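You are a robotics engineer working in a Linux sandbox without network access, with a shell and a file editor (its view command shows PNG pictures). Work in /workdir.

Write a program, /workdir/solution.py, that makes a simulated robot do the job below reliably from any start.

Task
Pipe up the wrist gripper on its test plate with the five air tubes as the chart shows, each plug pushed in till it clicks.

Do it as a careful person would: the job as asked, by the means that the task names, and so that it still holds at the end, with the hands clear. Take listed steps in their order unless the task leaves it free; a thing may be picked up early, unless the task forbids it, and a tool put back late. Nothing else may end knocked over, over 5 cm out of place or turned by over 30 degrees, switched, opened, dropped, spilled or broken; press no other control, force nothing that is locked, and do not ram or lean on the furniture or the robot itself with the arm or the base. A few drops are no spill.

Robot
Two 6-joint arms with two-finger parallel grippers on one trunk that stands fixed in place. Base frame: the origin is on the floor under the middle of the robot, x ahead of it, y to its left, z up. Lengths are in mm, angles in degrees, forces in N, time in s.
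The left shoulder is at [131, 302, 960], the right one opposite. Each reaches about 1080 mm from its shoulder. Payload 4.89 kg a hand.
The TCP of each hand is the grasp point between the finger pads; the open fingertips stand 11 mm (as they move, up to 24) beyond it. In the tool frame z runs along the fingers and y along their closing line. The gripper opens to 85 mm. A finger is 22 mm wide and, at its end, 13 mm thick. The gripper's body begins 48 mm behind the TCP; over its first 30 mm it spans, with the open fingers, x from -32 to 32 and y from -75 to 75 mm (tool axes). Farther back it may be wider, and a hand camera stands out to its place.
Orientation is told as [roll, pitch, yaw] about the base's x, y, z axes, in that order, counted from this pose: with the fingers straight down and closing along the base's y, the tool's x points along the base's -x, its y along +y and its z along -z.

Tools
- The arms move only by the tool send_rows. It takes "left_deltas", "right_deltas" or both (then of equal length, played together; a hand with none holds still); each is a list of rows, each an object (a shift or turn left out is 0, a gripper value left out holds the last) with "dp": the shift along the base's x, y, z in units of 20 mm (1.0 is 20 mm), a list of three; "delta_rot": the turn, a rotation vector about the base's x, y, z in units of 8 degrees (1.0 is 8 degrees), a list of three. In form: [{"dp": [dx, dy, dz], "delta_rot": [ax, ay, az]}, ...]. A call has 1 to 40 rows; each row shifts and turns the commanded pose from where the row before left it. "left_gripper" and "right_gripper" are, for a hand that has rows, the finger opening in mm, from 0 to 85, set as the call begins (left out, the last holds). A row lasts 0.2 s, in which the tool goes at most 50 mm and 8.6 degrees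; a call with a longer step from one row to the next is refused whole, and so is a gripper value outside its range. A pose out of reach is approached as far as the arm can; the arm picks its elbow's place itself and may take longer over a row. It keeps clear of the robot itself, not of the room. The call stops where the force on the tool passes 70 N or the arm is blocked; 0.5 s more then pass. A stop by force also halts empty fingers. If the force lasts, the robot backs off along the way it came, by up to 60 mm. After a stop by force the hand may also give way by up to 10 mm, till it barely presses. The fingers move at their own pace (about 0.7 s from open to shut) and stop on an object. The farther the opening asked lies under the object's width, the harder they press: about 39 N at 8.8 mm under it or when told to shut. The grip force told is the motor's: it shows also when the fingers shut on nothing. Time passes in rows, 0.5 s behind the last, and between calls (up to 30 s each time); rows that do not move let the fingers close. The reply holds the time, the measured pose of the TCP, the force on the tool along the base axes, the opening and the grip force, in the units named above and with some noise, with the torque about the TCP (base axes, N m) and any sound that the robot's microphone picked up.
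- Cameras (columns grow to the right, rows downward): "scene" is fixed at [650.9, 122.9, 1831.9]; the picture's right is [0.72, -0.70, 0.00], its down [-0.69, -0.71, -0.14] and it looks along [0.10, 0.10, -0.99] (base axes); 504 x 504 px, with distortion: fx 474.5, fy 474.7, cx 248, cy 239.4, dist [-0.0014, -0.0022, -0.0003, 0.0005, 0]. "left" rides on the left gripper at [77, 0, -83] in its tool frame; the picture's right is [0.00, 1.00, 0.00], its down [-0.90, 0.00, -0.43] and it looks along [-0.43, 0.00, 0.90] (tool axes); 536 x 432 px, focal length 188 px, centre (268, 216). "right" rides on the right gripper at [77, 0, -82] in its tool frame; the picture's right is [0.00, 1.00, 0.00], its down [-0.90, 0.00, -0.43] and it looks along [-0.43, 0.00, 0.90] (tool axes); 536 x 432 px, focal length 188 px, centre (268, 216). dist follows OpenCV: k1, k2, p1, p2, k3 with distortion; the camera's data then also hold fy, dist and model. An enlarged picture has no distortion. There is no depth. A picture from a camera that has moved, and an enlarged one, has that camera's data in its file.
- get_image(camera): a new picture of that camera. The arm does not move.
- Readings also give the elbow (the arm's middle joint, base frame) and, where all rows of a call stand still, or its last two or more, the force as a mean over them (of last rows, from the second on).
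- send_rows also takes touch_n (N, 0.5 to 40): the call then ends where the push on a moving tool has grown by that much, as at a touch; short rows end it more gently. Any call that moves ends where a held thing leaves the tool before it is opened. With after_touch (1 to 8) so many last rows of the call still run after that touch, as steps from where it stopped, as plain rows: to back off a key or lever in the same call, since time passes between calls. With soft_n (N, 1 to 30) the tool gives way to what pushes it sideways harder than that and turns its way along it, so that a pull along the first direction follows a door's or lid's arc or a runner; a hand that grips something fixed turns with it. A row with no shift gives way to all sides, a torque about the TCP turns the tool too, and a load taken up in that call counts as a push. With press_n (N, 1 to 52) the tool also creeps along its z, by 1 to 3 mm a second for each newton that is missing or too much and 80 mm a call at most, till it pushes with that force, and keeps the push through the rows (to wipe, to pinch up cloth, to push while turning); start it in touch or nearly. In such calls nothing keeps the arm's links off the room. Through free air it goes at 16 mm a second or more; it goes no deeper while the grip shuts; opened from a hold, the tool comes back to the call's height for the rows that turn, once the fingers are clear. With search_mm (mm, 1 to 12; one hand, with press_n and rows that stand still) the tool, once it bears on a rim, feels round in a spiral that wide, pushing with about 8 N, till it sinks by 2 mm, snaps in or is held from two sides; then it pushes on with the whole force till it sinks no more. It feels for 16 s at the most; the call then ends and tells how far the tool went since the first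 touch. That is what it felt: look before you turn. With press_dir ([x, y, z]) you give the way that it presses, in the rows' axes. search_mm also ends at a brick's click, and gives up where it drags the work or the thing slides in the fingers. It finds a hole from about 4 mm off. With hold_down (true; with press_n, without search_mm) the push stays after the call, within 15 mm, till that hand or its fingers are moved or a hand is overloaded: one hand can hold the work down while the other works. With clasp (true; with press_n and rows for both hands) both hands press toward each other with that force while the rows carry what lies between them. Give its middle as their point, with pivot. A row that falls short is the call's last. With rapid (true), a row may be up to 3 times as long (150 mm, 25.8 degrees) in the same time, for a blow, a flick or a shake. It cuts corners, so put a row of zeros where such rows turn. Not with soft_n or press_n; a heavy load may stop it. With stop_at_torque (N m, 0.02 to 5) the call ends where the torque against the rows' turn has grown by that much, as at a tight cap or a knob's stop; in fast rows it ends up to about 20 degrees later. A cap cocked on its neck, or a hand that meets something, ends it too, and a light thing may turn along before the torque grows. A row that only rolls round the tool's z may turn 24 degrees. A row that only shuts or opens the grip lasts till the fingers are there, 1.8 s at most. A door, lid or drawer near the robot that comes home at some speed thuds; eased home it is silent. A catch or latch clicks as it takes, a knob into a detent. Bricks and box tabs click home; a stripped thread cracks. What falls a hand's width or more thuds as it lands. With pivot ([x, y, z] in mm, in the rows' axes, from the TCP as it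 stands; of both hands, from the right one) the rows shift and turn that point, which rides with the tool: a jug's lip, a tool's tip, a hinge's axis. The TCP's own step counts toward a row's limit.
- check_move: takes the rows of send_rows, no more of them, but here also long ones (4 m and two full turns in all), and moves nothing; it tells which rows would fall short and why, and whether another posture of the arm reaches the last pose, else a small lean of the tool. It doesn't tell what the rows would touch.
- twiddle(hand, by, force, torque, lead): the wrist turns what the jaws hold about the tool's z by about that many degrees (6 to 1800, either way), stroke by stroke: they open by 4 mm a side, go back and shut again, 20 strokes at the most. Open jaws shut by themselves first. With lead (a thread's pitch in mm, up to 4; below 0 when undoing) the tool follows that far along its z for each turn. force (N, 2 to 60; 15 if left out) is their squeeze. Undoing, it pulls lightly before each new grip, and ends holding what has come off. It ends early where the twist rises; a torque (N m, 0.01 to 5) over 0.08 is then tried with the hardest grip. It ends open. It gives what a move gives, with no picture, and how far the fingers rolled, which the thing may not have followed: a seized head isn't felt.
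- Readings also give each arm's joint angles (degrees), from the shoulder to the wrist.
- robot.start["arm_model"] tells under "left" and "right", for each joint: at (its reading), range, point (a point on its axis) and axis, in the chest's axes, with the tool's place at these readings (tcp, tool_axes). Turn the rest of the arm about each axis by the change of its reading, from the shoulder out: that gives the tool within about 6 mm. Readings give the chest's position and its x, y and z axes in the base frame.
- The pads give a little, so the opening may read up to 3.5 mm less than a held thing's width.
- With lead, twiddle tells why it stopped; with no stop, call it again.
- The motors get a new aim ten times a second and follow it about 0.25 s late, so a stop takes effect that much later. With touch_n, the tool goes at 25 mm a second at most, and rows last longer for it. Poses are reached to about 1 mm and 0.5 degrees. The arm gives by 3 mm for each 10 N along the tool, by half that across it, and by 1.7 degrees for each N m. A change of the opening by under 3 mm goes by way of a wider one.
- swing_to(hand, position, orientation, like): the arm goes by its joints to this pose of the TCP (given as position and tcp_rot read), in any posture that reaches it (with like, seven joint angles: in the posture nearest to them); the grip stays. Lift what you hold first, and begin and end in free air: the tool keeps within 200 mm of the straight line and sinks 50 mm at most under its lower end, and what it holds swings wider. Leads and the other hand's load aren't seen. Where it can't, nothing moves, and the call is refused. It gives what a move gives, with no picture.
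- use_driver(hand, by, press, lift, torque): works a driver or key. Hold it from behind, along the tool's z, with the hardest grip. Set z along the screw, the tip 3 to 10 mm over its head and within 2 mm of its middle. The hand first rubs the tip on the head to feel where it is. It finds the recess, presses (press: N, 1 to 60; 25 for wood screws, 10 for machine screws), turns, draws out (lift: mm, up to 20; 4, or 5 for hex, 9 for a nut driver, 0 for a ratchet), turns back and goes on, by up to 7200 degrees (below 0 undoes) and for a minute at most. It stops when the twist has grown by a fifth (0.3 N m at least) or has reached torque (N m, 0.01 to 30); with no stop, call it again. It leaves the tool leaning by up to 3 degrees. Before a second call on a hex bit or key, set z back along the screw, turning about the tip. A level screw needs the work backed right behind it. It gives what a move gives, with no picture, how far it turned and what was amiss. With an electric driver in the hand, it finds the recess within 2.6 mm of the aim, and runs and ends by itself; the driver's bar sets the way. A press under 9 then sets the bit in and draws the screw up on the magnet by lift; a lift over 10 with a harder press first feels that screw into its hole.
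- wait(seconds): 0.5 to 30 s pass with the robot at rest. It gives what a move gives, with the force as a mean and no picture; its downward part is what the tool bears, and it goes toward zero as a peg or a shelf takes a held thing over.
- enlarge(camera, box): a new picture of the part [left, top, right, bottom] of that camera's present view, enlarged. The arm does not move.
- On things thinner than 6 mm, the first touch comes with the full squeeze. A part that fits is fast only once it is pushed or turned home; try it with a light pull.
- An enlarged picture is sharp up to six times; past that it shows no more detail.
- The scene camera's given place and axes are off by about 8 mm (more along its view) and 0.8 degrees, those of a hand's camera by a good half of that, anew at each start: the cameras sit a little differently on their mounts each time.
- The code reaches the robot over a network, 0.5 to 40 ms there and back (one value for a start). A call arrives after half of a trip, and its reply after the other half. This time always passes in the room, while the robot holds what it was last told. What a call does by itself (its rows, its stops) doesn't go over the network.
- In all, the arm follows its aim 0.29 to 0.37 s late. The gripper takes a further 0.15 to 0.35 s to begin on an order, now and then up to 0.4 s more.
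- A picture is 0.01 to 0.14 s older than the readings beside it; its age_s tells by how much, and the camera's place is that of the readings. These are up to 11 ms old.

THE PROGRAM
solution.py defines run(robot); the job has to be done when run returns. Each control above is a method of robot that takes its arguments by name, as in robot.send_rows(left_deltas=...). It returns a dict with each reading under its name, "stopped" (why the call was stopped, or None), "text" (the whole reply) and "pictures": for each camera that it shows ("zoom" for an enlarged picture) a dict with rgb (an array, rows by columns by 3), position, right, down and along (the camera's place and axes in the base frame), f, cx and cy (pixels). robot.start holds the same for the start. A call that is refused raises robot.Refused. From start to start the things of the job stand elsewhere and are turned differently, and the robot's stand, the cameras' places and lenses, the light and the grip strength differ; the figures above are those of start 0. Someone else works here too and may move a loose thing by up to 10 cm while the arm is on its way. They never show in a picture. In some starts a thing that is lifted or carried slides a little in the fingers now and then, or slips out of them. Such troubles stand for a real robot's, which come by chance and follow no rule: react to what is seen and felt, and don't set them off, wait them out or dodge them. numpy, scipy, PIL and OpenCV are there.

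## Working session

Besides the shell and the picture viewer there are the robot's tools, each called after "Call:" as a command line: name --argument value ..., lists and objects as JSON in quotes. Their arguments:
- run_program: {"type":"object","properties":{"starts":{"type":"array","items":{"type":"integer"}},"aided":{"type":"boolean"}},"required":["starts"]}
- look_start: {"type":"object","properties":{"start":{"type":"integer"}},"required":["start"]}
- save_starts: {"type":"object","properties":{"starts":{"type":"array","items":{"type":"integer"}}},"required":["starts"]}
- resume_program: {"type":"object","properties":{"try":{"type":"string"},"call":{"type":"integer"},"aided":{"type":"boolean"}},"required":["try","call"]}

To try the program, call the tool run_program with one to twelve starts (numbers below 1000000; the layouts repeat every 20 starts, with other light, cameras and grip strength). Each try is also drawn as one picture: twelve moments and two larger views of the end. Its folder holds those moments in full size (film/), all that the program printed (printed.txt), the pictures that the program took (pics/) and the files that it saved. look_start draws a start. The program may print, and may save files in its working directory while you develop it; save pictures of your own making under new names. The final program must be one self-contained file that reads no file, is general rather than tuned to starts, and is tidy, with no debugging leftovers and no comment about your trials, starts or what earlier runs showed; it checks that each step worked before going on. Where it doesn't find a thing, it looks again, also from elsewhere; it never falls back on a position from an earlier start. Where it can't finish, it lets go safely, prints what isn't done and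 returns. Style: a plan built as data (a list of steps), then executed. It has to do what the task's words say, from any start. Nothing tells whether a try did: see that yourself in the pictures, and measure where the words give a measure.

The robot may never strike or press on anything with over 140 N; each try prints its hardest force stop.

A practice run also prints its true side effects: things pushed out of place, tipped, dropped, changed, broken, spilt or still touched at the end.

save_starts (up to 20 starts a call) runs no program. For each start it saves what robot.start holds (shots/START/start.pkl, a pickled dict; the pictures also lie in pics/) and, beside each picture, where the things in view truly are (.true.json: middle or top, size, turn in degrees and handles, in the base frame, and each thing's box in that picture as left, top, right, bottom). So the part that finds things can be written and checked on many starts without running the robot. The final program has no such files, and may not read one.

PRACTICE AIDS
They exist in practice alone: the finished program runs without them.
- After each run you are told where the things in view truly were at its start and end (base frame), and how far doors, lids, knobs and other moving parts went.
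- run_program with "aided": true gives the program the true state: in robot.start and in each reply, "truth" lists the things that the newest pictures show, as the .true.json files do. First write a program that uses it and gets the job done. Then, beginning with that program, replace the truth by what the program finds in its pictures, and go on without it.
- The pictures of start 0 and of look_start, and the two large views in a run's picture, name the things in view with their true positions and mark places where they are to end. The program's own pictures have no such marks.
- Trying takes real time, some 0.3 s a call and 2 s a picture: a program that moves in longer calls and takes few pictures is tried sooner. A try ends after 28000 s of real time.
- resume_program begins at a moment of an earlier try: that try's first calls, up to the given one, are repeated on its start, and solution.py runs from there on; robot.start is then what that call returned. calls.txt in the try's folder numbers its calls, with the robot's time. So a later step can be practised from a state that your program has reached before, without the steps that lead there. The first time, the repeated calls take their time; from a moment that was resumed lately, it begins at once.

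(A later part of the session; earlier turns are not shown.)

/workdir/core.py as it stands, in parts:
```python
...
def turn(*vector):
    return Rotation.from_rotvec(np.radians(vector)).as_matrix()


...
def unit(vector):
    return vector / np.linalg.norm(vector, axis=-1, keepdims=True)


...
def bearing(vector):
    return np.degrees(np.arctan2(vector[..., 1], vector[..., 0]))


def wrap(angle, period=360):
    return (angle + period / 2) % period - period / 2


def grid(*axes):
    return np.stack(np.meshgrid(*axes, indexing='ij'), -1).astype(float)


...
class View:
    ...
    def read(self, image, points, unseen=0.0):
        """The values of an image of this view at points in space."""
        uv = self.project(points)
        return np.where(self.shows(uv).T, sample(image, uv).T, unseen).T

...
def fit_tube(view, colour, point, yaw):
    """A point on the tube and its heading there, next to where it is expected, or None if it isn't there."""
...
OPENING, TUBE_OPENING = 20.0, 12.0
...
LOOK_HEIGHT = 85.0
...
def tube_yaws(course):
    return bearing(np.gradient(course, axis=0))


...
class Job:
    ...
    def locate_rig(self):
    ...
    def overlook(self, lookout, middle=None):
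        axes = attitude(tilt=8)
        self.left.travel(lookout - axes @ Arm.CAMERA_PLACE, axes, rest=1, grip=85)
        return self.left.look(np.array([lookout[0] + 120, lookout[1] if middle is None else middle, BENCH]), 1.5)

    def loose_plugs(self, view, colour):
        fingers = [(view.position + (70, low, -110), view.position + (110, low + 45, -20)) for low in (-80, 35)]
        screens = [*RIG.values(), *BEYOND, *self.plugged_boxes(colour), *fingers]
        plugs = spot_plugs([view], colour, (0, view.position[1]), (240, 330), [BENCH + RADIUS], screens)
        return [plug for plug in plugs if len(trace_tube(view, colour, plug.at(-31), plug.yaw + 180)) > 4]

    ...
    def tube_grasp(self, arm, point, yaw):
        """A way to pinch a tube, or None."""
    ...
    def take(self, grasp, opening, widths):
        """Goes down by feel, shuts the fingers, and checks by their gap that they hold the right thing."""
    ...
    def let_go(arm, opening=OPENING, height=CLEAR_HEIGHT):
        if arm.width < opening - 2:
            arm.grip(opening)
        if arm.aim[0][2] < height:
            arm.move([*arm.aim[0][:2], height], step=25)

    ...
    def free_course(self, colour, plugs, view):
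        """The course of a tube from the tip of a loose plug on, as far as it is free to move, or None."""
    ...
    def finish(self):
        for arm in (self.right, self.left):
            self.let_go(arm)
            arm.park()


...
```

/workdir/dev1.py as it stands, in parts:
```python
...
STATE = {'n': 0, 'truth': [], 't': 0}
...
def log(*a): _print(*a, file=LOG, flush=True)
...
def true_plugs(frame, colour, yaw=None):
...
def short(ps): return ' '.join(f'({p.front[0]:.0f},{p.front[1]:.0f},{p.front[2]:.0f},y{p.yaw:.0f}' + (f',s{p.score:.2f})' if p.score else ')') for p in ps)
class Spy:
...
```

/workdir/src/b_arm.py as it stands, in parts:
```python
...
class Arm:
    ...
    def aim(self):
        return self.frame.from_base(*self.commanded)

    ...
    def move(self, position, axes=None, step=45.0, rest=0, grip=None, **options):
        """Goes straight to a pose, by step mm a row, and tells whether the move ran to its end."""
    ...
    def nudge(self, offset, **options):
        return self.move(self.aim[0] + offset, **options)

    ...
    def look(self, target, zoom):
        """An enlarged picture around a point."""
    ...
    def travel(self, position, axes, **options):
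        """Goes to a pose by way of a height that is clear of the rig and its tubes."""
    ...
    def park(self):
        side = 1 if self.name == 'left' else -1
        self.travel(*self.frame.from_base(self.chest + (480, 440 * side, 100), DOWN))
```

```bash
cd /workdir; cat src/c_rig.py src/d_plug.py
```

```text
# Spots on and before the rig (their x, y and z values), with their brightness and blueness against the bench.
LOOKS = [
    (np.linspace(24, 62, 4), np.r_[-105:-28:6j, 28:105:6j], 17, (0.3, -0.4)),
    ([4, 40, 75], [-138, 138], -25, (0.3, -0.4)),
    ([108, 122, 137], np.linspace(-115, 75, 12), 83, (-0.6, -0.35)),
    ([108, 116, 130, 137], np.linspace(90, 122, 5), 83, (-0.4, 1.3)),
    ([150, 160], [-90, -76, -15, 0], 80, (-0.9, -0.4)),
    ([-45, -25], np.linspace(-130, 130, 12), BENCH, (0, 0)),
]


def spot_rig(picture):
    """The rough place and heading of the rig (base frame), from the look of its top in a picture."""
    view = View(picture, picture['position'], np.array([picture[key] for key in ('right', 'down', 'along')]).T)
    tones = cv2.GaussianBlur(np.log(view.rgb + 8), (0, 0), 0.8)
    tones = np.dstack([tones[..., 1], 3 * (tones[..., 2] - tones[..., 0])])
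    spots, expected = map(np.array, zip(*[(spot, tone) for xs, ys, z, tone in LOOKS
                                          for spot in grid(xs, ys, [z]).reshape(-1, 3)]))
    expected = np.float32(expected - expected.mean(0))
    pitch, best = 6, (0,)
    origins = grid(np.arange(400, 1300, pitch), np.arange(-700, 700, pitch), [BENCH_HEIGHT - BENCH])[:, :, 0]
    layers = {z: cv2.GaussianBlur(sample(tones, view.project(origins + z * Z)), (0, 0), 1) for z in set(spots[:, 2])}
    for yaw in range(-39, 40, 3):
        offsets = np.round(spots @ turn(0, 0, yaw).T / pitch).astype(int)
        seen = np.array([np.roll(layers[z], -offset[:2], (0, 1)) for z, offset in zip(spots[:, 2], offsets)])
        seen -= seen.mean(0)
        spread = np.sqrt(np.einsum('nijc,nijc->ij', seen, seen) + 0.02 * len(spots))
        scores = np.einsum('nijc,nc->ij', seen, expected) / spread / np.linalg.norm(expected)
        if scores.max() > best[0]:
            best = scores.max(), origins.reshape(-1, 3)[scores.argmax()], yaw
    if best[0] < 0.8:
        raise Trouble('the picture does not show it')
    return best[1], turn(0, 0, best[2])


def ring_scores(view, centre, reach, pitch):
    """How much each point near centre, in the plane of the ports' mouths, looks like a bore in a blue ring."""
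    offsets = np.arange(-7, 7.01, pitch)
    radius = np.hypot(offsets[None], offsets[:, None])
    template = cv2.GaussianBlur((radius > 4.2).astype(np.float32), (0, 0), 0.5 / pitch)
    plane = centre + grid([0], *[np.arange(-half - 7, half + 7.01, pitch) for half in reach])[0]
    blueness = view.read(view.rgb[..., 2] - view.rgb[..., 0], plane)
    disc = np.float32(radius < 6.8)
    template = (template - template[disc > 0].mean()) * disc
    mean, square = (cv2.matchTemplate(image, disc, cv2.TM_CCORR) / disc.sum() for image in (blueness, blueness ** 2))
    spread = np.sqrt((np.maximum(square - mean ** 2, 0) + 4) * disc.sum())
    edge = len(offsets) // 2
    scores = cv2.matchTemplate(blueness, template, cv2.TM_CCORR) / spread / np.linalg.norm(template)
    return np.float32(scores), plane[edge:-edge, edge:-edge]


def find_ring(view, port, reach):
    """The pixel of a port's mouth, or None if it doesn't show."""
    scores, plane = ring_scores(view, port, (reach, reach), 0.25)
    if scores.max() < 0.8:
        return None
    weights = np.maximum(scores - scores.max() + 0.04, 0)
    return view.project(np.tensordot(weights, plane, 2) / weights.sum())


def match_ports(view):
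    """The shift and turn of the rig's frame that best lays all ports on rings in a view."""
    ports = np.array(list(PORTS.values()))
    marks = np.ones(view.rgb.shape[:2], np.uint8)
    for depth in (-30, 10, 60, 110):
        scores, plane = ring_scores(view, np.array([depth, 0, 0.8 * depth]), (220, 110), 0.5)
        for u, v in view.project(plane[(scores > 0.82) & (scores == cv2.dilate(scores, np.ones((15, 15))))]):
            cv2.circle(marks, (round(u), round(v)), 0, 0)
    nearness = np.exp(-(cv2.distanceTransform(marks, cv2.DIST_L2, 5).clip(0, 50) / 7) ** 2)
    shifts = grid(*[np.arange(-half, half + 1, 4) for half in (56, 100, 56)]).reshape(-1, 1, 3)
    best = (0,)
    for yaw in np.arange(-8, 8.1, 2):
        count = view.read(nearness, shifts + ports @ turn(0, 0, yaw).T).sum(1)
        if count.max() > best[0]:
            best = count.max(), shifts[count.argmax(), 0], yaw
    if best[0] < 5.5:
        raise Trouble('the ports are not in sight')
    return best[1:]


def adjust(arm, sightings, rig_too):
    """Fits the camera's mount, and with rig_too the rig's frame, to the rings that were sighted."""
    def errors(x):
        shift, axes = x[6:9] * rig_too, turn(0, 0, x[9] * rig_too)
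        misses = [x[:3] / 20, x[3:6] / 2, x[6:] / 100]
        for view, ports, pixels in sightings:
            view.position, view.axes = arm.camera(*arm.frame.from_base(*view.hand), x[:6])
            misses.append((view.project(ports @ axes.T + shift) - pixels).ravel())
        return np.concatenate(misses)

    fit = least_squares(errors, np.r_[arm.mount, np.zeros(4)], loss='soft_l1', f_scale=0.3)
    arm.mount = fit.x[:6]
    arm.frame.shift(fit.x[6:9] * rig_too, fit.x[9] * rig_too)
    return np.median(np.abs(fit.fun[10:]))


def survey(arm, poses, rig_too):
    """Looks at the ports from several sides to calibrate a hand's camera, and with rig_too to locate the rig."""
    ports, sightings = np.array(list(PORTS.values())), []
    for yaw, tilt, spin, distance in poses:
        axes = attitude(yaw, tilt)
        sight = axes @ turn(0, -15, 0) @ Z
        axes = turn(*sight * spin) @ axes
        target = ports[ports[:, 2] == 0].mean(0) if distance < 200 else ports.mean(0)
        position = target - distance * sight - axes @ arm.CAMERA_PLACE
        if not arm.reaches(position, axes):
            continue
        arm.move(position, axes, rest=2, grip=85)
        view = arm.look(target, 2)
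        if rig_too and not sightings:
            arm.frame.shift(*match_ports(view))
            view.position, view.axes = arm.camera(*arm.pose)
        rings = [(port, find_ring(view, port, 16 if len(sightings) < 3 else 6)) for port in ports]
        rings = [ring for ring in rings if ring[1] is not None]
        if len(rings) >= 2:
            sightings.append((view, *map(np.array, zip(*rings))))
            error = adjust(arm, sightings, rig_too)
    if len(sightings) < 3 or error > 0.5:
        raise Trouble(f'the {arm.name} camera did not get the ports into sight')
    bench = grid(np.arange(-120, -10, 3), np.arange(-250, 250, 3), [BENCH]).reshape(-1, 3)
    pixels = [(view.rgb, view.project(bench), view) for view, _, _ in sightings]
    arm.bench_colour = np.median(np.concatenate([sample(rgb, uv)[view.shows(uv)] for rgb, uv, view in pixels]), 0)


@dataclass
class Plug:
    """A plug's pose: the middle of its barrel's front face, and the heading and rise of its stem."""
    front: np.ndarray
    yaw: float
    pitch: float = 0.0
    score: float = 0.0  # how clearly it shows: about 1 for a plug in full view

    @property
    def axes(self):
        return turn(0, 0, self.yaw) @ turn(0, -self.pitch, 0)

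    @property
    def vector(self):
        return np.r_[self.front, self.yaw, self.pitch]

    def at(self, along):
        return self.front + along * self.axes[:, 0]

    def moved(self, change):
        return Plug(self.front + change[:3], self.yaw + change[3], self.pitch + change[4])


def plug_filter(yaw, pitch):
    """Weights that respond to a barrel with a tube behind it and nothing of its colour beside or ahead of it."""
    along, across, _ = (grid(*[np.arange(-42, 42.1, pitch)] * 2, [0])[:, :, 0] @ turn(0, 0, yaw)).T
    along, across = along.T, np.abs(across.T)
    zones = [(1.0, (np.abs(along) < 11) & (across > 2.5) & (across < 6.5)),
             (-0.5, (np.abs(along) < 16) & (across > 11) & (across < 15)),
             (-0.4, (along > 19) & (along < 30) & (across < 5)),
             (-0.2, (along < -22) & (along > -32) & (across > 5) & (across < 9)),
             (0.25, (along < -20) & (along > -38) & (across < 2.5))]
    return np.float32(sum(weight * zone / zone.sum() for weight, zone in zones))


def spot_plugs(views, colour, middle, half, heights, screens):
    """Rough poses of the plugs that all views show around middle, likeliest first. Screens are boxes to ignore."""
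    pitch, yaws = 1.5, np.arange(-180, 180, 15)
    filters = np.stack([plug_filter(yaw, pitch) for yaw in yaws], -1)
    found = []
    for height in heights:
        plane = grid(*[np.arange(c - h, c + h, pitch) for c, h in zip(middle, half)], [height])[:, :, 0]
        overhead = np.min([view.read(view.likeness(colour), plane) for view in views], 0).astype(np.float32)
        for view in views:
            overhead[overhead > 0] *= ~view.hidden(plane[overhead > 0], screens, 1.5)
        solid = cv2.dilate(cv2.blur(cv2.erode(overhead, np.ones((4, 4))), (5, 5)), np.ones((5, 5)))
        places = (solid > 0.2) & (cv2.blur(overhead, (25, 25)) < 0.8)  # thicker than a tube, yet no broad patch
        windows = sliding_window_view(np.pad(overhead, len(filters) // 2), filters.shape[:2])
        scores = np.zeros((*overhead.shape, len(yaws)), np.float32)
        scores[places] = np.tensordot(windows[places], filters)
        best = scores.max(-1) - 0.3 * ramp(solid, 0.5, 0.2)
        for i, j in np.argwhere((best > 0.65) & (best == cv2.dilate(best, np.ones((9, 9))))):
            yaw = float(yaws[scores[i, j].argmax()])
            found.append(Plug(plane[i, j] + 13.5 * heading(yaw), yaw, score=best[i, j]))
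    plugs = []
    for plug in sorted(found, key=lambda plug: -plug.score):
        if all(np.linalg.norm((plug.at(-13) - other.at(-13))[:2]) > 11 for other in plugs):
            plugs.append(plug)
    return plugs


def outline(view, plug, circles, count=70):
    """Points (in the plug's axes) along the outline of a part of a plug, and the picture's outward normals there."""
    angles = np.linspace(0, 2 * np.pi, 48, endpoint=False)
    points = np.concatenate([np.c_[0 * angles + along, radius * np.cos(angles), radius * np.sin(angles)]
                             for along, radius in circles])
    uv = view.project(plug.front + points @ plug.axes.T)
    hull = cv2.convexHull(np.float32(uv), returnPoints=False).ravel()
    hull = np.r_[hull, hull[0]]
    sides = np.diff(uv[hull], axis=0)
    lengths = np.r_[0, np.cumsum(np.linalg.norm(sides, axis=1))]
    stations = (np.arange(count) + 0.5) / count * lengths[-1]
    normals = unit(sides[np.searchsorted(lengths, stations) - 1] @ [[0, -1], [1, 0]])
    return np.array([np.interp(stations, lengths, points[hull, k]) for k in range(3)]).T, normals


def find_edges(view, colour, plug, reach, held):
    """Where a barrel's colour or a stem's steel ends, within reach mm of its expected outline."""
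    points, normals = outline(view, plug, STEM if colour == 'steel' else BARREL)
    if held:  # the pads darken the barrel's flanks, and the barrel hides the stem's root
        seen = points[:, 0] > 9 if colour == 'steel' else np.abs(points[:, 1]) < 6.3
        points, normals = points[seen], normals[seen]
    scale = view.f / ((plug.front - view.position) @ view.axes[:, 2])
    offsets = np.arange(-reach - 1, reach + 1.01, 0.0625)
    uv = view.project(plug.front + points @ plug.axes.T)
    lines = uv[:, None] + scale * offsets[:, None] * normals[:, None]
    like, tones = sample(view.likeness(colour), lines), sample(np.sqrt(cv2.GaussianBlur(view.rgb, (0, 0), 0.8)), lines)
    inner, outer = like[:, 4:-28], like[:, 28:-4]
    drop = inner * (1 - 0.6 * outer) if colour == 'steel' else np.maximum(inner - outer, 0)
    if colour == 'black':  # its shadow looks black too, but is lighter
        drop = np.maximum(drop, inner * ramp(tones[:, 28:-4, 2] / (tones[:, 4:-28, 2] + 0.1), 1.08, 1.25))
    strength = drop * np.linalg.norm(tones[:, 18:-14] - tones[:, 14:-18], axis=-1)
    peak = (strength * np.exp(-0.5 * (offsets[16:-16] / reach) ** 2)).argmax(1)
    good = drop[np.arange(len(peak)), peak] > 0.33
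    return view, points[good], normals[good] / scale, (uv + scale * offsets[16 + peak, None] * normals)[good], len(good)


def fit_plug(plug, views, colour, expected=None):
    """Refines a plug's pose on its outline, and gives the share of the outline that matches.

    A lying plug takes two views. For one that the fingers hold, one view and the expected pose are enough.
    """
    held = expected is not None
    anchor, leeway = (expected, (12, 3, 3, 3, 25)) if held else (plug, (40, 40, 40, 90, 60))
    for reach in (3, 2, 1, 0.5) if held else (6, 4, 3, 2, 1.5, 1):
        edges = [find_edges(view, part, plug, reach, held) for view in views for part in (colour, 'steel')[:1 + held]]

        def misses(change):
            trial = plug.moved(change)
            return [((view.project(trial.front + points @ trial.axes.T) - pixels) * normals).sum(1)
                    for view, points, normals, pixels, _ in edges]

        def errors(change):
            return np.concatenate(misses(change) + [(plug.vector + change - anchor.vector) / leeway / 4])

        change = least_squares(errors, np.zeros(5), loss='cauchy', f_scale=0.25 * reach).x
        matches = [(np.abs(miss) < 0.6 * reach).sum() / edge[-1] for miss, edge in zip(misses(change), edges)]
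        plug = plug.moved(change)
    return plug, np.mean(matches) if held else min(matches)


def fit_held(expected, view, colour):
    """Like fit_plug, for a plug between the fingers that may have slid or turned there."""
    fits = [fit_plug(expected, [view], colour, expected)]
    if fits[0][1] < 0.87:
        for along, pitch in grid([-5, 0, 5], [-24, -12, 0, 12, 24]).reshape(-1, 2):
            guess = Plug(expected.at(HOLD + along), 0.0, expected.pitch + pitch)
            guess.front = guess.at(-HOLD)
            fits.append(fit_plug(guess, [view], colour, expected))
    return max(fits, key=lambda fit: fit[1] - 0.002 * abs(fit[0].pitch - expected.pitch) - 0.01 * abs(fit[0].yaw))


def snagged_side(view, plug, colour):
    """On which side of a held plug's stem another tube shows, where the barrel would pinch it: 1, -1 or 0 for none."""
    for side in (-1, 1):
        strip = grid(np.arange(1, 24), side * np.linspace(3.5, 9, 8), [-5]).reshape(-1, 3)
        if any(view.read(view.likeness(other), plug.front + strip @ plug.axes.T).mean() > 0.05
               for other in ('red', 'yellow', 'green') if other != colour):
            return side
    return 0


def trace_tube(view, colour, start, yaw):
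    """Follows a tube through a view from a point on it, and gives its course as if it lay on the bench."""
    point, like = view.onto(start, BENCH + TUBE_RADIUS), view.likeness(colour)
    like = like - cv2.morphologyEx(like, cv2.MORPH_OPEN, np.ones((17, 17)))  # broad patches are no tubes
    bends, stretch = np.arange(-45, 46, 5.0), np.arange(2, 12.1, 2)[:, None]
    course, faint = [point], 0
    while len(course) < TUBE_LENGTHS[colour] / PACE + 10 and faint < 3:
        first = point + heading(yaw + bends)[:, None, None] * stretch
        second = first[:, :, -1:] + heading(yaw + bends[:, None] + bends)[:, :, None] * stretch
        score = sum(view.read(like, leg).mean(-1) for leg in (first, second)) / 2
        best = (score - 0.002 * np.abs(bends[:, None]) - 0.002 * np.abs(bends)).max(1).argmax()
        faint = faint + 1 if score[best].max() < 0.3 else 0
        yaw += bends[best]
        point = point + PACE * heading(yaw)
        course.append(point)
    return np.array(course[:len(course) - faint])


def raise_course(course, views, colour):
    """Lifts the points of a course that was traced in one view to the heights at which a second view shows them."""
    heights = np.arange(BENCH + TUBE_RADIUS, 100, 2.0)
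    points = views[0].onto(course[:, None], heights[:, None])
    misfit = 0.003 * (heights - heights[0]) - views[1].read(views[1].likeness(colour), points)
    bending = 0.015 * (heights[:, None] - heights) ** 2
    totals = [misfit[0]]
    for row in misfit[1:]:
        totals.append(row + (totals[-1] + bending).min(1))
    levels = [totals[-1].argmin()]
    for total in totals[-2::-1]:
        levels.append((total + bending[levels[-1]]).argmin())
    return points[np.arange(len(course)), levels[::-1]]


def fit_tube(view, colour, point, yaw):
    """A point on the tube and its heading there, next to where it is expected, or None if it isn't there."""
    lines = grid(np.arange(-12, 12.1, 0.5), np.arange(-24, 25, 4)).reshape(-1, 2)
    middles, ahead = point + lines[:, :1] * heading(yaw + 90), heading(yaw + lines[:, 1])
    strips = middles[:, None] + ahead[:, None] * np.arange(-12, 13, 2)[:, None]
    aside = heading(yaw + lines[:, 1] + 90)[:, None]
    score = sum(weight * view.read(view.likeness(colour), strips + offset * aside).mean(1)
                for offset, weight in ((-6, -0.3), (-1.3, 0.4), (0, 0.2), (1.3, 0.4), (6, -0.3)))
    best = (score - 0.01 * np.abs(lines[:, 0])).argmax()
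    return (middles[best], yaw + lines[best, 1]) if score[best] > 0.35 else None


def interruptions(view, colour, course):
    """The points along a course at which the tube's colour doesn't show."""
    line = np.linspace(course[:-1], course[1:], 8, endpoint=False, axis=1).reshape(-1, 3)
    across = heading(bearing(np.gradient(line, axis=0)) + 90)[:, None] * np.arange(-3, 3.1, 0.75)[:, None]
    return line[view.read(view.likeness(colour), line[:, None] + across, 1.0).max(1) < 0.52]


def clutter(views, middle, yaw, along, across, merge):
    """The share that tubes and plugs cover of two strips of the bench, one on each side of a line."""
    half = grid(np.arange(*along, 2), np.arange(*across, 1.5), [0]).reshape(-1, 3)
    points = np.r_[middle[:2], max(middle[2] - 3, BENCH + 3)] + np.r_[half, half * (1, -1, 1)] @ turn(0, 0, yaw).T
    return merge([np.max([view.read(view.likeness(colour), points, 0.3) for colour in COLOURS], 0)
                  for view in views], 0).mean()


def room_map(view, colours):
    """Gives a function that tells how far points on the bench lie from the nearest tube of these colours."""
    corner, pitch = np.array([-214, -480]), 2
    plane = grid(np.arange(corner[0], 230, pitch), np.arange(corner[1], 560, pitch), [BENCH + 3])[:, :, 0]
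    taken = np.zeros(plane.shape[:2], bool)
    for colour in colours:
        taken |= view.read(view.likeness(colour), plane) > 0.5
    taken[taken] = ~view.hidden(plane[taken], RIG.values(), 5)
    distances = pitch * np.minimum(cv2.distanceTransform(np.uint8(~taken), cv2.DIST_L2, 3), 500)
    return lambda points: sample(distances, ((points[..., :2] - corner) / pitch)[..., ::-1])


def drawn(nodes, frictions, pinches, shifts, twists, steps=7):
    """Where the nodes of a tube (x + jy) come to lie after each of a batch of pulls.

    The tube is a springy rod that slides on the bench; the frictions are given against its bending stiffness.
    """
    count, links = len(pinches), len(nodes) - 1
    lengths, rest = np.abs(np.diff(nodes)), np.unwrap(np.angle(np.diff(nodes)))
    spans = np.tri(links + 1, links, -1)
    spans = (spans - spans[pinches][:, None]) * lengths
    # The unknowns are the turn of each link and the shift of the pinched node.
    bends = np.diff(np.eye(links, links + 2), axis=0)
    stiffness = bends.T * np.where(np.abs(np.diff(rest)) > 0.45, 0.3, 1) @ bends / lengths.mean()  # a kink is softer
    lifted = np.abs(np.arange(links + 1) - pinches[:, None]) < 7
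    driven = np.eye(links + 2)[pinches] + np.r_[np.zeros(links), 1, 1]
    drive = np.c_[np.tile(np.radians(twists)[:, None], links), shifts.real, shifts.imag] / steps
    state, slides = np.zeros((count, links + 2)), np.ones((count, links + 1))
    for grip in [1000] * steps + [0, 0]:
        rates = np.concatenate([1j * spans * np.exp(1j * (rest + state[:, None, :links])),
                                np.tile([1, 1j], (count, links + 1, 1))], -1)
        rates, slides = np.concatenate([rates.real, rates.imag], 1), slides + 5
        rubbing = frictions * ~(lifted & (grip > 0))
        for _ in range(3):
            drag = rates.transpose(0, 2, 1) * np.tile(rubbing / (slides + 0.1), 2)[:, None] @ rates
            change = np.linalg.solve(stiffness + drag + grip * driven[:, None] * np.eye(links + 2),
                                     (grip * driven * drive - state @ stiffness)[..., None])
            slides = np.hypot(*np.split((rates @ change)[..., 0], 2, axis=1))
        state += change[..., 0] / np.maximum(np.abs(change[:, :links]).max(1) / 0.4, 1)
    places = (spans * np.exp(1j * (rest + state[:, None, :links]))).sum(-1)
    return places + (nodes[pinches] + state[:, links:] @ (1, 1j))[:, None]


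def after_pulls(course, anchors, indices, shifts, twists):
    """Every second point of a course after each of a batch of pulls; anchors holds its other end, if that is fixed."""
    points = course[::2]
    frictions = np.full(len(points), TUBE_FRICTION)
    frictions[:3] = PLUG_FRICTION
    for anchor in anchors:  # it leaves the port straight and curves round to the end of the course
        share = np.linspace(0, 1, 11)[1:, None]
        bow = (1 - share) ** 2 * points[-1] + 2 * share * (1 - share) * (anchor - 110 * X) + share ** 2 * anchor
        points, frictions = np.r_[points, bow], np.r_[frictions, np.zeros(8), 1, 1]
    frictions[-3:] = np.maximum(frictions[-3:], PLUG_FRICTION)
    nodes = drawn(points @ (1, 1j, 0), frictions, indices // 2, shifts @ (1, 1j, 0), twists)[:, :len(course[::2])]
    return np.stack([nodes.real, nodes.imag, np.full(nodes.shape, BENCH + RADIUS)], -1)
```

```bash
cd /workdir; cat dev1.py; cat x3.py; cat mk.sh; cat ed.py; cat lg.sh
```

```text
# ---------------- development wrapper
import pickle, time
np.set_printoptions(precision=1, suppress=True, linewidth=200)
FORCE = False
MAXT, MAXBAD, GIVEUP = 1400, 9, True
STATE = {'n': 0, 'truth': [], 't': 0}
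_print = print
LOG = open('log.txt', 'w')
def log(*a): _print(*a, file=LOG, flush=True)
class Abort(BaseException): pass
def print(*a):
    _print(f"[{STATE['t']:.0f}s n{STATE['n']}]", *a); log('!!', *a); STATE['bad'] = STATE.get('bad', 0) + 1
def true_plugs(frame, colour, yaw=None):
    out = []
    for t in STATE['truth']:
        if t['name'] == colour + ' tube plug':
            y = t['yaw'] + 90 - turn_vector(frame.axes)[2]
            if yaw is not None and abs((y - yaw + 180) % 360 - 180) > 90: y += 180
            p = Plug(frame.axes.T @ (np.array(t['centre'], float) - frame.origin), (y + 180) % 360 - 180, t['tilt'] - 90)
            p.front = p.at(8); out.append(p)
    return out
def save(kind, **data):
    STATE['n'] += 1
    def pack(v):
        if isinstance(v, View): return dict(rgb=v.rgb.astype(np.uint8), f=v.f, cx=v.centre[0], cy=v.centre[1], position=v.position, axes=v.axes, bench=v.bench_colour)
        if isinstance(v, Plug): return dict(front=v.front, yaw=v.yaw, pitch=v.pitch)
        if isinstance(v, list): return [pack(x) for x in v]
        return v
    job = STATE['job']
    data['truth'] = {c: pack(true_plugs(job.frame, c)) for c in COLOURS}
    data['entered'] = dict(job.entered)
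    pickle.dump({k: pack(v) for k, v in data.items()}, open(f"{STATE['n']:03d}_{kind}.pkl", 'wb'))
    return STATE['n']
def fmt(p): return 'None' if p is None else f'({p.front[0]:.1f},{p.front[1]:.1f},{p.front[2]:.1f}) y{p.yaw:.0f} p{p.pitch:.1f}'
def short(ps): return ' '.join(f'({p.front[0]:.0f},{p.front[1]:.0f},{p.front[2]:.0f},y{p.yaw:.0f}' + (f',s{p.score:.2f})' if p.score else ')') for p in ps)
class Spy:
    def __init__(s, robot): s.r = robot; s.start = robot.start; s.Refused = robot.Refused; STATE['calls'] = 0
    def __getattr__(s, name):
        def call(**kw):
            rep = getattr(s.r, name)(**kw); STATE['calls'] += 1
            if 'truth' in rep and rep.get('pictures'): STATE['truth'] = rep['truth']
            if 't' in rep: STATE['t'] = rep['t']
            if rep.get('stopped'): log('      STOP', STATE['t'], 'call', STATE['calls'], rep['stopped'][:110])
            for line in rep['text'].split('\n'):
                if 'heard' in line and 'snap' not in line: log('      ', line)
            return rep
        return call
def hook(cls, name):
    def deco(f):
        old = getattr(cls, name); setattr(cls, name, lambda *a, **k: f(old, *a, **k))
    return deco
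def ghook(name):
    def deco(f):
        old = globals()[name]; globals()[name] = lambda *a, **k: f(old, *a, **k)
    return deco
@hook(Job, '__init__')
def _(old, s, robot): STATE['job'] = s; old(s, robot)
@hook(Job, 'calibrate_right')
def _(old, s):
    old(s); log('rig', s.frame.origin, turn_vector(s.frame.axes), 'mounts', s.left.mount, s.right.mount, s.left.bench_colour, s.right.bench_colour, 't', STATE['t'])
    pickle.dump((s.frame.origin, s.frame.axes, s.left.mount, s.right.mount, s.left.bench_colour, s.right.bench_colour), open('calib.pkl', 'wb'))
@hook(Job, 'connect')
def _(old, s, colour, port):
    STATE['colour'] = colour; log(colour, port, 't', STATE['t'], 'call', STATE['calls'])
    try: old(s, colour, port)
    except Trouble as e:
        if 'could be taken' in str(e) and GIVEUP: print(colour, port, e); raise Abort
        raise
@hook(Job, 'loose_plugs')
def _(old, s, view, colour):
    if STATE.get('quiet'): return old(s, view, colour)
    if STATE['t'] > MAXT or STATE.get('bad', 0) > MAXBAD: raise Abort
    est = old(s, view, colour); n = save('over', view=view, colour=colour, ests=est)
    tr = [p for p in true_plugs(s.frame, colour) if all(np.linalg.norm(p.front - PORTS[k]) > 20 for k in s.entered)]
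    log('  ', n, 'over', short(est), '| true', short(tr))
    return est
@hook(Job, 'measure')
def _(old, s, views, plug, colour):
    est = old(s, views, plug, colour)
    tr = min(true_plugs(s.frame, colour, (est or plug).yaw), key=lambda p: np.linalg.norm(p.front - plug.front), default=None)
    n = save('close', views=views, colour=colour, plug=plug, est=est, true=tr)
    log('  ', n, 'close', fmt(est), '| true', fmt(tr), 'crowd %.3f' % clutter(views, est.at(HOLD), est.yaw, (-12, 13), (10, 28), np.min) if est else '')
    return est
@hook(Job, 'take')
def _(old, s, g, *a):
    try: old(s, g, *a)
    finally: log('      take', g.arm.name, 'lean', g.lean, 'at', g.position, 'err', g.arm.pose[0] - g.position, 'w', g.arm.width, 'slack %.1f' % g.slack)
@ghook('raise_course')
def _(old, course, views, colour):
    r = old(course, views, colour); n = save('course', views=views, colour=colour, courses=[r])
    log('  ', n, 'course', colour, len(r), round(r[:, 2].max())); return r
@hook(Job, 'choose_pull')
def _(old, s, *a):
    p, g = old(s, *a)
    log('      pull', len(a[0]), p and f'{p.colour} {g.arm.name} cost {p.cost:.0f} {p.point} -> {p.goal[:2]} twist {p.twist:.0f} {"HOIST" if p.lift > 50 else ""} plug {short([p.plug])}'); return p, g
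@hook(Job, 'covering_tubes')
def _(old, s, *a):
    r = old(s, *a)
    if r: log('      covering', list(r))
    return r
@hook(Job, 'courses_of')
def _(old, s, *a):
    STATE['quiet'] = True; r = old(s, *a); STATE['quiet'] = False
    return r
@hook(Job, 'drag')
def _(old, s, wanted, courses, *a):
    if wanted not in courses: log('      LANE', list(courses))
    return old(s, wanted, courses, *a)
@ghook('snagged_side')
def _(old, *a):
    r = old(*a)
    if r: log('      SNAG', r)
    elif FORCE and a[2] in ('green', 'black') and STATE['job'].mouth[2] == 0 and a[2] not in STATE.setdefault('forced', []):
        STATE['forced'].append(a[2]); log('      forced SNAG'); return -1
    return r
@ghook('fit_tube')
def _(old, view, colour, point, yaw):
    r = old(view, colour, point, yaw); n = save('tube', view=view, colour=colour, point=point, yaw=yaw); log('  ', n, 'tube', point, round(yaw), r); return r
@ghook('fit_held')
def _(old, held, view, colour):
    est, match = old(held, view, colour)
    job = STATE['job']; position, axes = job.left.pose; up = axes @ DOWN
    p = min(true_plugs(job.frame, colour), key=lambda p: np.linalg.norm(p.at(-8) - position - 18 * axes[:, 2]), default=None); tr = None
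    if p is not None:
        tr = Plug(up.T @ (p.at(-8) - position), 0, p.pitch - np.degrees(np.arcsin(up[2, 0]))); tr.front = tr.at(8)
    n = save('held', view=view, colour=colour, held=held, true=tr, est=est, pose=job.left.pose, tag='', local=True)
    log('  ', n, 'held', fmt(held), '| est', fmt(est), '%.2f' % match, '| true', fmt(tr), 'w', job.left.width)
    return est, match
@hook(Arm, 'move')
def _(old, s, *a, **k):
    before = s.pose[0]; r = old(s, *a, **k)
    if k.get('step') == 2 and k.get('rest') == 2: log('      push by %.1f to' % (s.pose[0] - before)[0], s.pose[0], 'F', s.force, 'clicks', s.clicks)
    if 'search_mm' in k: print('search', s.pose[0], s.force)
    if 'out of reach' in s.reply['text']: print('REACH', s.name, a[0], s.pose[0])
    return r
@hook(Job, 'seat_gaps')
def _(old, s, ports):
    STATE['views'] = []; r = old(s, ports); n = save('seat', views=STATE['views'], colour='', ports=ports)
    log('  ', n, 'gaps', {k: None if v is None else round(float(v), 1) for k, v in r.items()}); return r
@hook(Arm, 'look')
def _(old, s, *a):
    v = old(s, *a); STATE.setdefault('views', []).append(v); del STATE['views'][:-2]; return v
@hook(Job, 'wide_pictures')
def _(old, s):
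    skip = 2 if int(s.robot.start['right_position'][0]) % 3 == 0 else 0
    for i, p in enumerate(old(s)):
        if i >= skip:
            pickle.dump(p, open(f'wide{i}.pkl', 'wb')); log('wide', i); yield p
real_run = run
def run(robot):
    t = time.time()
    try: real_run(Spy(robot))
    except Abort: _print('ABORT')
    _print('clicked', len(STATE['job'].clicked), 'heard', STATE['job'].left.clicks, 'real', round(time.time() - t), 'cpu', round(time.process_time()))
def run(robot):
    job = Job(Spy(robot)); job.locate_rig(); job.right.park()
    STATE['quiet'] = True; arm = job.left; colour = 'blue'
    def top(name, y):
        v = job.overlook(np.array([-160., y, 330]), y)
        pl = grid(np.arange(200, -240, -2.), np.arange(y + 180, y - 180, -2.), [-28])[:, :, 0]
        cv2.imwrite(name + '.png', v.read(v.rgb, pl).astype(np.uint8)[..., ::-1]); return v
    ways = [[(150, 45, 205), (110, 0, 110)], [(140, 0, 205)], [(150, 80, 205), (110, 0, 110)], [(150, 45, 205), (110, -25, 110)],
            [(150, 60, 205), (120, 60, 150), (100, -15, 110)], [(130, 40, 165), (100, -10, 100)], [(90, 50, 205), (90, -10, 110)]]
    first = int(abs(robot.start['right_position'][1])) % len(ways)
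    view = top('h0', 340)
    for k in range(7):
        w = (first + k) % len(ways)
        try:
            plugs = job.loose_plugs(view, colour)[:2]
            course = job.free_course(colour, plugs, view)
            yaws = wrap(tube_yaws(course), 180); bend = course[cdist(course, course[[0, -1]]).min(1).argmax()]
            off = np.linalg.norm(course - bend, axis=1)
            costs = job.pinch_costs(course, [view], False) + 2 * np.abs(off - 45) + job.random.uniform(0, 20, len(off))
            i = costs.argmin()
            grasp = job.tube_grasp(arm, course[i], yaws[i])
            arm.travel(grasp.position + LOOK_HEIGHT * Z, grasp.axes, rest=1, grip=TUBE_OPENING)
            found = fit_tube(arm.look(course[i], 2.5), colour, course[i], yaws[i])
            grasp = job.tube_grasp(arm, *(found or (course[i], yaws[i])))
            job.take(grasp, TUBE_OPENING, (0.8, 9))
            twist = -bearing(course[[0, -1]].mean(0) - bend); u = X
            v = Y * np.sign(np.cross(heading(-twist), course.mean(0) - course[i])[2])
            goal = np.array([-70, 400 - 20 * v[1], arm.aim[0][2]]); axes = turn(0, 0, twist) @ grasp.axes
            arm.nudge(ways[w][0][2] * Z, step=20)
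            for a, b, h in ways[w] + [(0, 0, 4)]:
                arm.move(goal + a * u + b * v + h * Z, axes, step=10, touch_n=10)
            job.let_go(arm, TUBE_OPENING)
            view = top(f'h{k + 1}_way{w}', 340)
            log('WAY', w, 'off', round(off[i]), 'v', v[1], short(true_plugs(job.frame, colour, 0)))
        except (Trouble, AttributeError, TypeError) as e:
            log('trouble', e); job.let_go(arm); job.pinched.append(course[i]); view = top(f'h{k + 1}_none', 340)
    job.finish()
cd /workdir; cat src/[a-e]_*.py > core.py; cat core.py $1 > solution.py; python3 -c "import solution"
class F:
    def __init__(s,path): s.path=path; s.s=open(path).read()
    def rep(s,old,new):
        assert s.s.count(old)==1,(s.s.count(old),old); s.s=s.s.replace(old,new); s.save()
    def between(s,a,b,new):
        i=s.s.index(a);j=s.s.index(b,i);s.s=s.s[:i]+new+s.s[j:]; s.save()
    def add(s,t): s.s=s.s.rstrip('\n')+'\n\n\n'+t.strip('\n')+'\n\n\n'; s.save()
    def save(s): open(s.path,'w').write(s.s)
A,B,C,D,E,DEV=[F(p) for p in ('src/a_head.py','src/b_arm.py','src/c_rig.py','src/d_plug.py','src/e_job.py','dev1.py')]
grep -v "push by\|held\| tube \[\| course \|^rig" runs/$1*start$2/log.txt | grep -v "take left lean [05] at.*w 1[34]\|take.* w [23]\.[0-9]" | sed 's/-26.0//g; s/,-26,/,/g; s/stopped in row/row/; s/: the force on the tool changed.*//; s/  */ /g' | cut -c1-${3:-140}
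```

```bash
cd /workdir; cat > m28.py <<'EOF'
import cv2,glob,numpy as np,re
rows=[]
for w in range(7):
    ims=[]
    for s in (62,65,67,70):
        f=glob.glob(f'runs/028_start{s}/h*_way{w}.png')
        im=cv2.imread(f[0]) if f else np.zeros((220,180,3),np.uint8)
        cv2.putText(im,f'w{w} s{s} {f[0].split("/")[-1][:2] if f else ""}',(2,12),0,0.4,(0,0,255),1)
        ims.append(im)
    rows.append(np.vstack(ims))
cv2.imwrite('v/a.png',np.hstack(rows))
EOF
python3 m28.py
```

```text
(no output)
```

View /workdir/v/a.png

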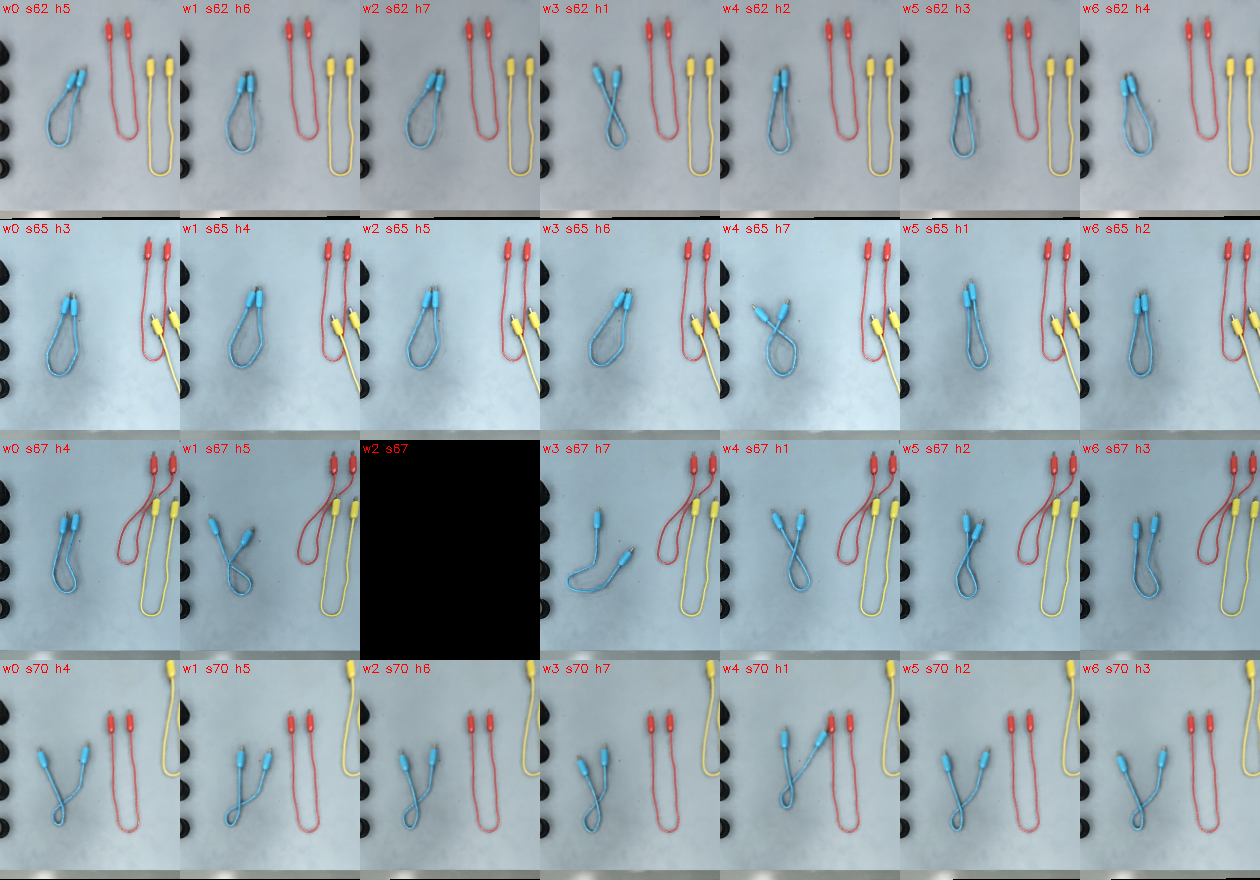

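```bash
cd /workdir; cat > x4.py <<'EOF'
def run(robot):
    job = Job(Spy(robot)); job.locate_rig(); job.right.park()
    STATE['quiet'] = True; arm = job.left; colour = 'blue'
    def top(name, y):
        v = job.overlook(np.array([-160., y, 330]), y)
        pl = grid(np.arange(200, -240, -2.), np.arange(y + 180, y - 180, -2.), [-28])[:, :, 0]
        cv2.imwrite(name + '.png', v.read(v.rgb, pl).astype(np.uint8)[..., ::-1]); return v
    ways = [[(60, 0, 205)], [(110, 0, 205)], [(120, 0, 205), (110, 0, 130)]]
    first = int(abs(robot.start['right_position'][1])) % len(ways)
    for y in (340, 60, -200):
        view = top('h0', y)
        if len([p for p in job.loose_plugs(view, colour) if p.score > 0.85]) >= 2: break
    for k in range(3):
        w = (first + k) % len(ways)
        try:
            plugs = job.loose_plugs(view, colour)[:2]
            course = job.free_course(colour, plugs, view)
            yaws = wrap(tube_yaws(course), 180); i = cdist(course, course[[0, -1]]).min(1).argmax(); bend = course[i]
            u = unit((course[[0, -1]].mean(0) - bend) * (1, 1, 0))
            near = course[np.linalg.norm(course - bend, axis=1) < 30]
            far = (near @ u).min(); mid = near[near @ u < far + 14]
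            v = np.cross(Z, u); point = far * u + ((mid @ v).min() + (mid @ v).max()) / 2 * v + bend[2] * Z
            yaw = wrap(bearing(u) + 90, 180)
            grasp = job.tube_grasp(arm, point, yaw)
            arm.travel(grasp.position + LOOK_HEIGHT * Z, grasp.axes, rest=1, grip=TUBE_OPENING)
            found = fit_tube(arm.look(point, 2.5), colour, point, yaw)
            grasp = job.tube_grasp(arm, (found or (point, yaw))[0], yaw)
            job.take(grasp, TUBE_OPENING, (0.8, 9))
            twist = -bearing(u); u = X
            goal = np.array([-110, 400, arm.aim[0][2]]); axes = turn(0, 0, twist) @ grasp.axes
            arm.nudge(ways[w][0][2] * Z, step=20)
            for a, b, h in ways[w] + [(0, 0, 4)]:
                arm.move(goal + a * u + h * Z, axes, step=10, touch_n=10)
                if h == 205: robot.get_image(camera='left')
            job.let_go(arm, TUBE_OPENING)
            view = top(f'h{k + 1}_way{w}', 340)
            log('WAY', w, short(true_plugs(job.frame, colour, 0)))
        except (Trouble, AttributeError, TypeError) as e:
            log('trouble', e); job.let_go(arm); view = top(f'h{k + 1}_none', 340)
    job.finish()
EOF
cat dev1.py x4.py > x.py; sh mk.sh x.py; rm -f log.txt
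```

```text
(no output)
```

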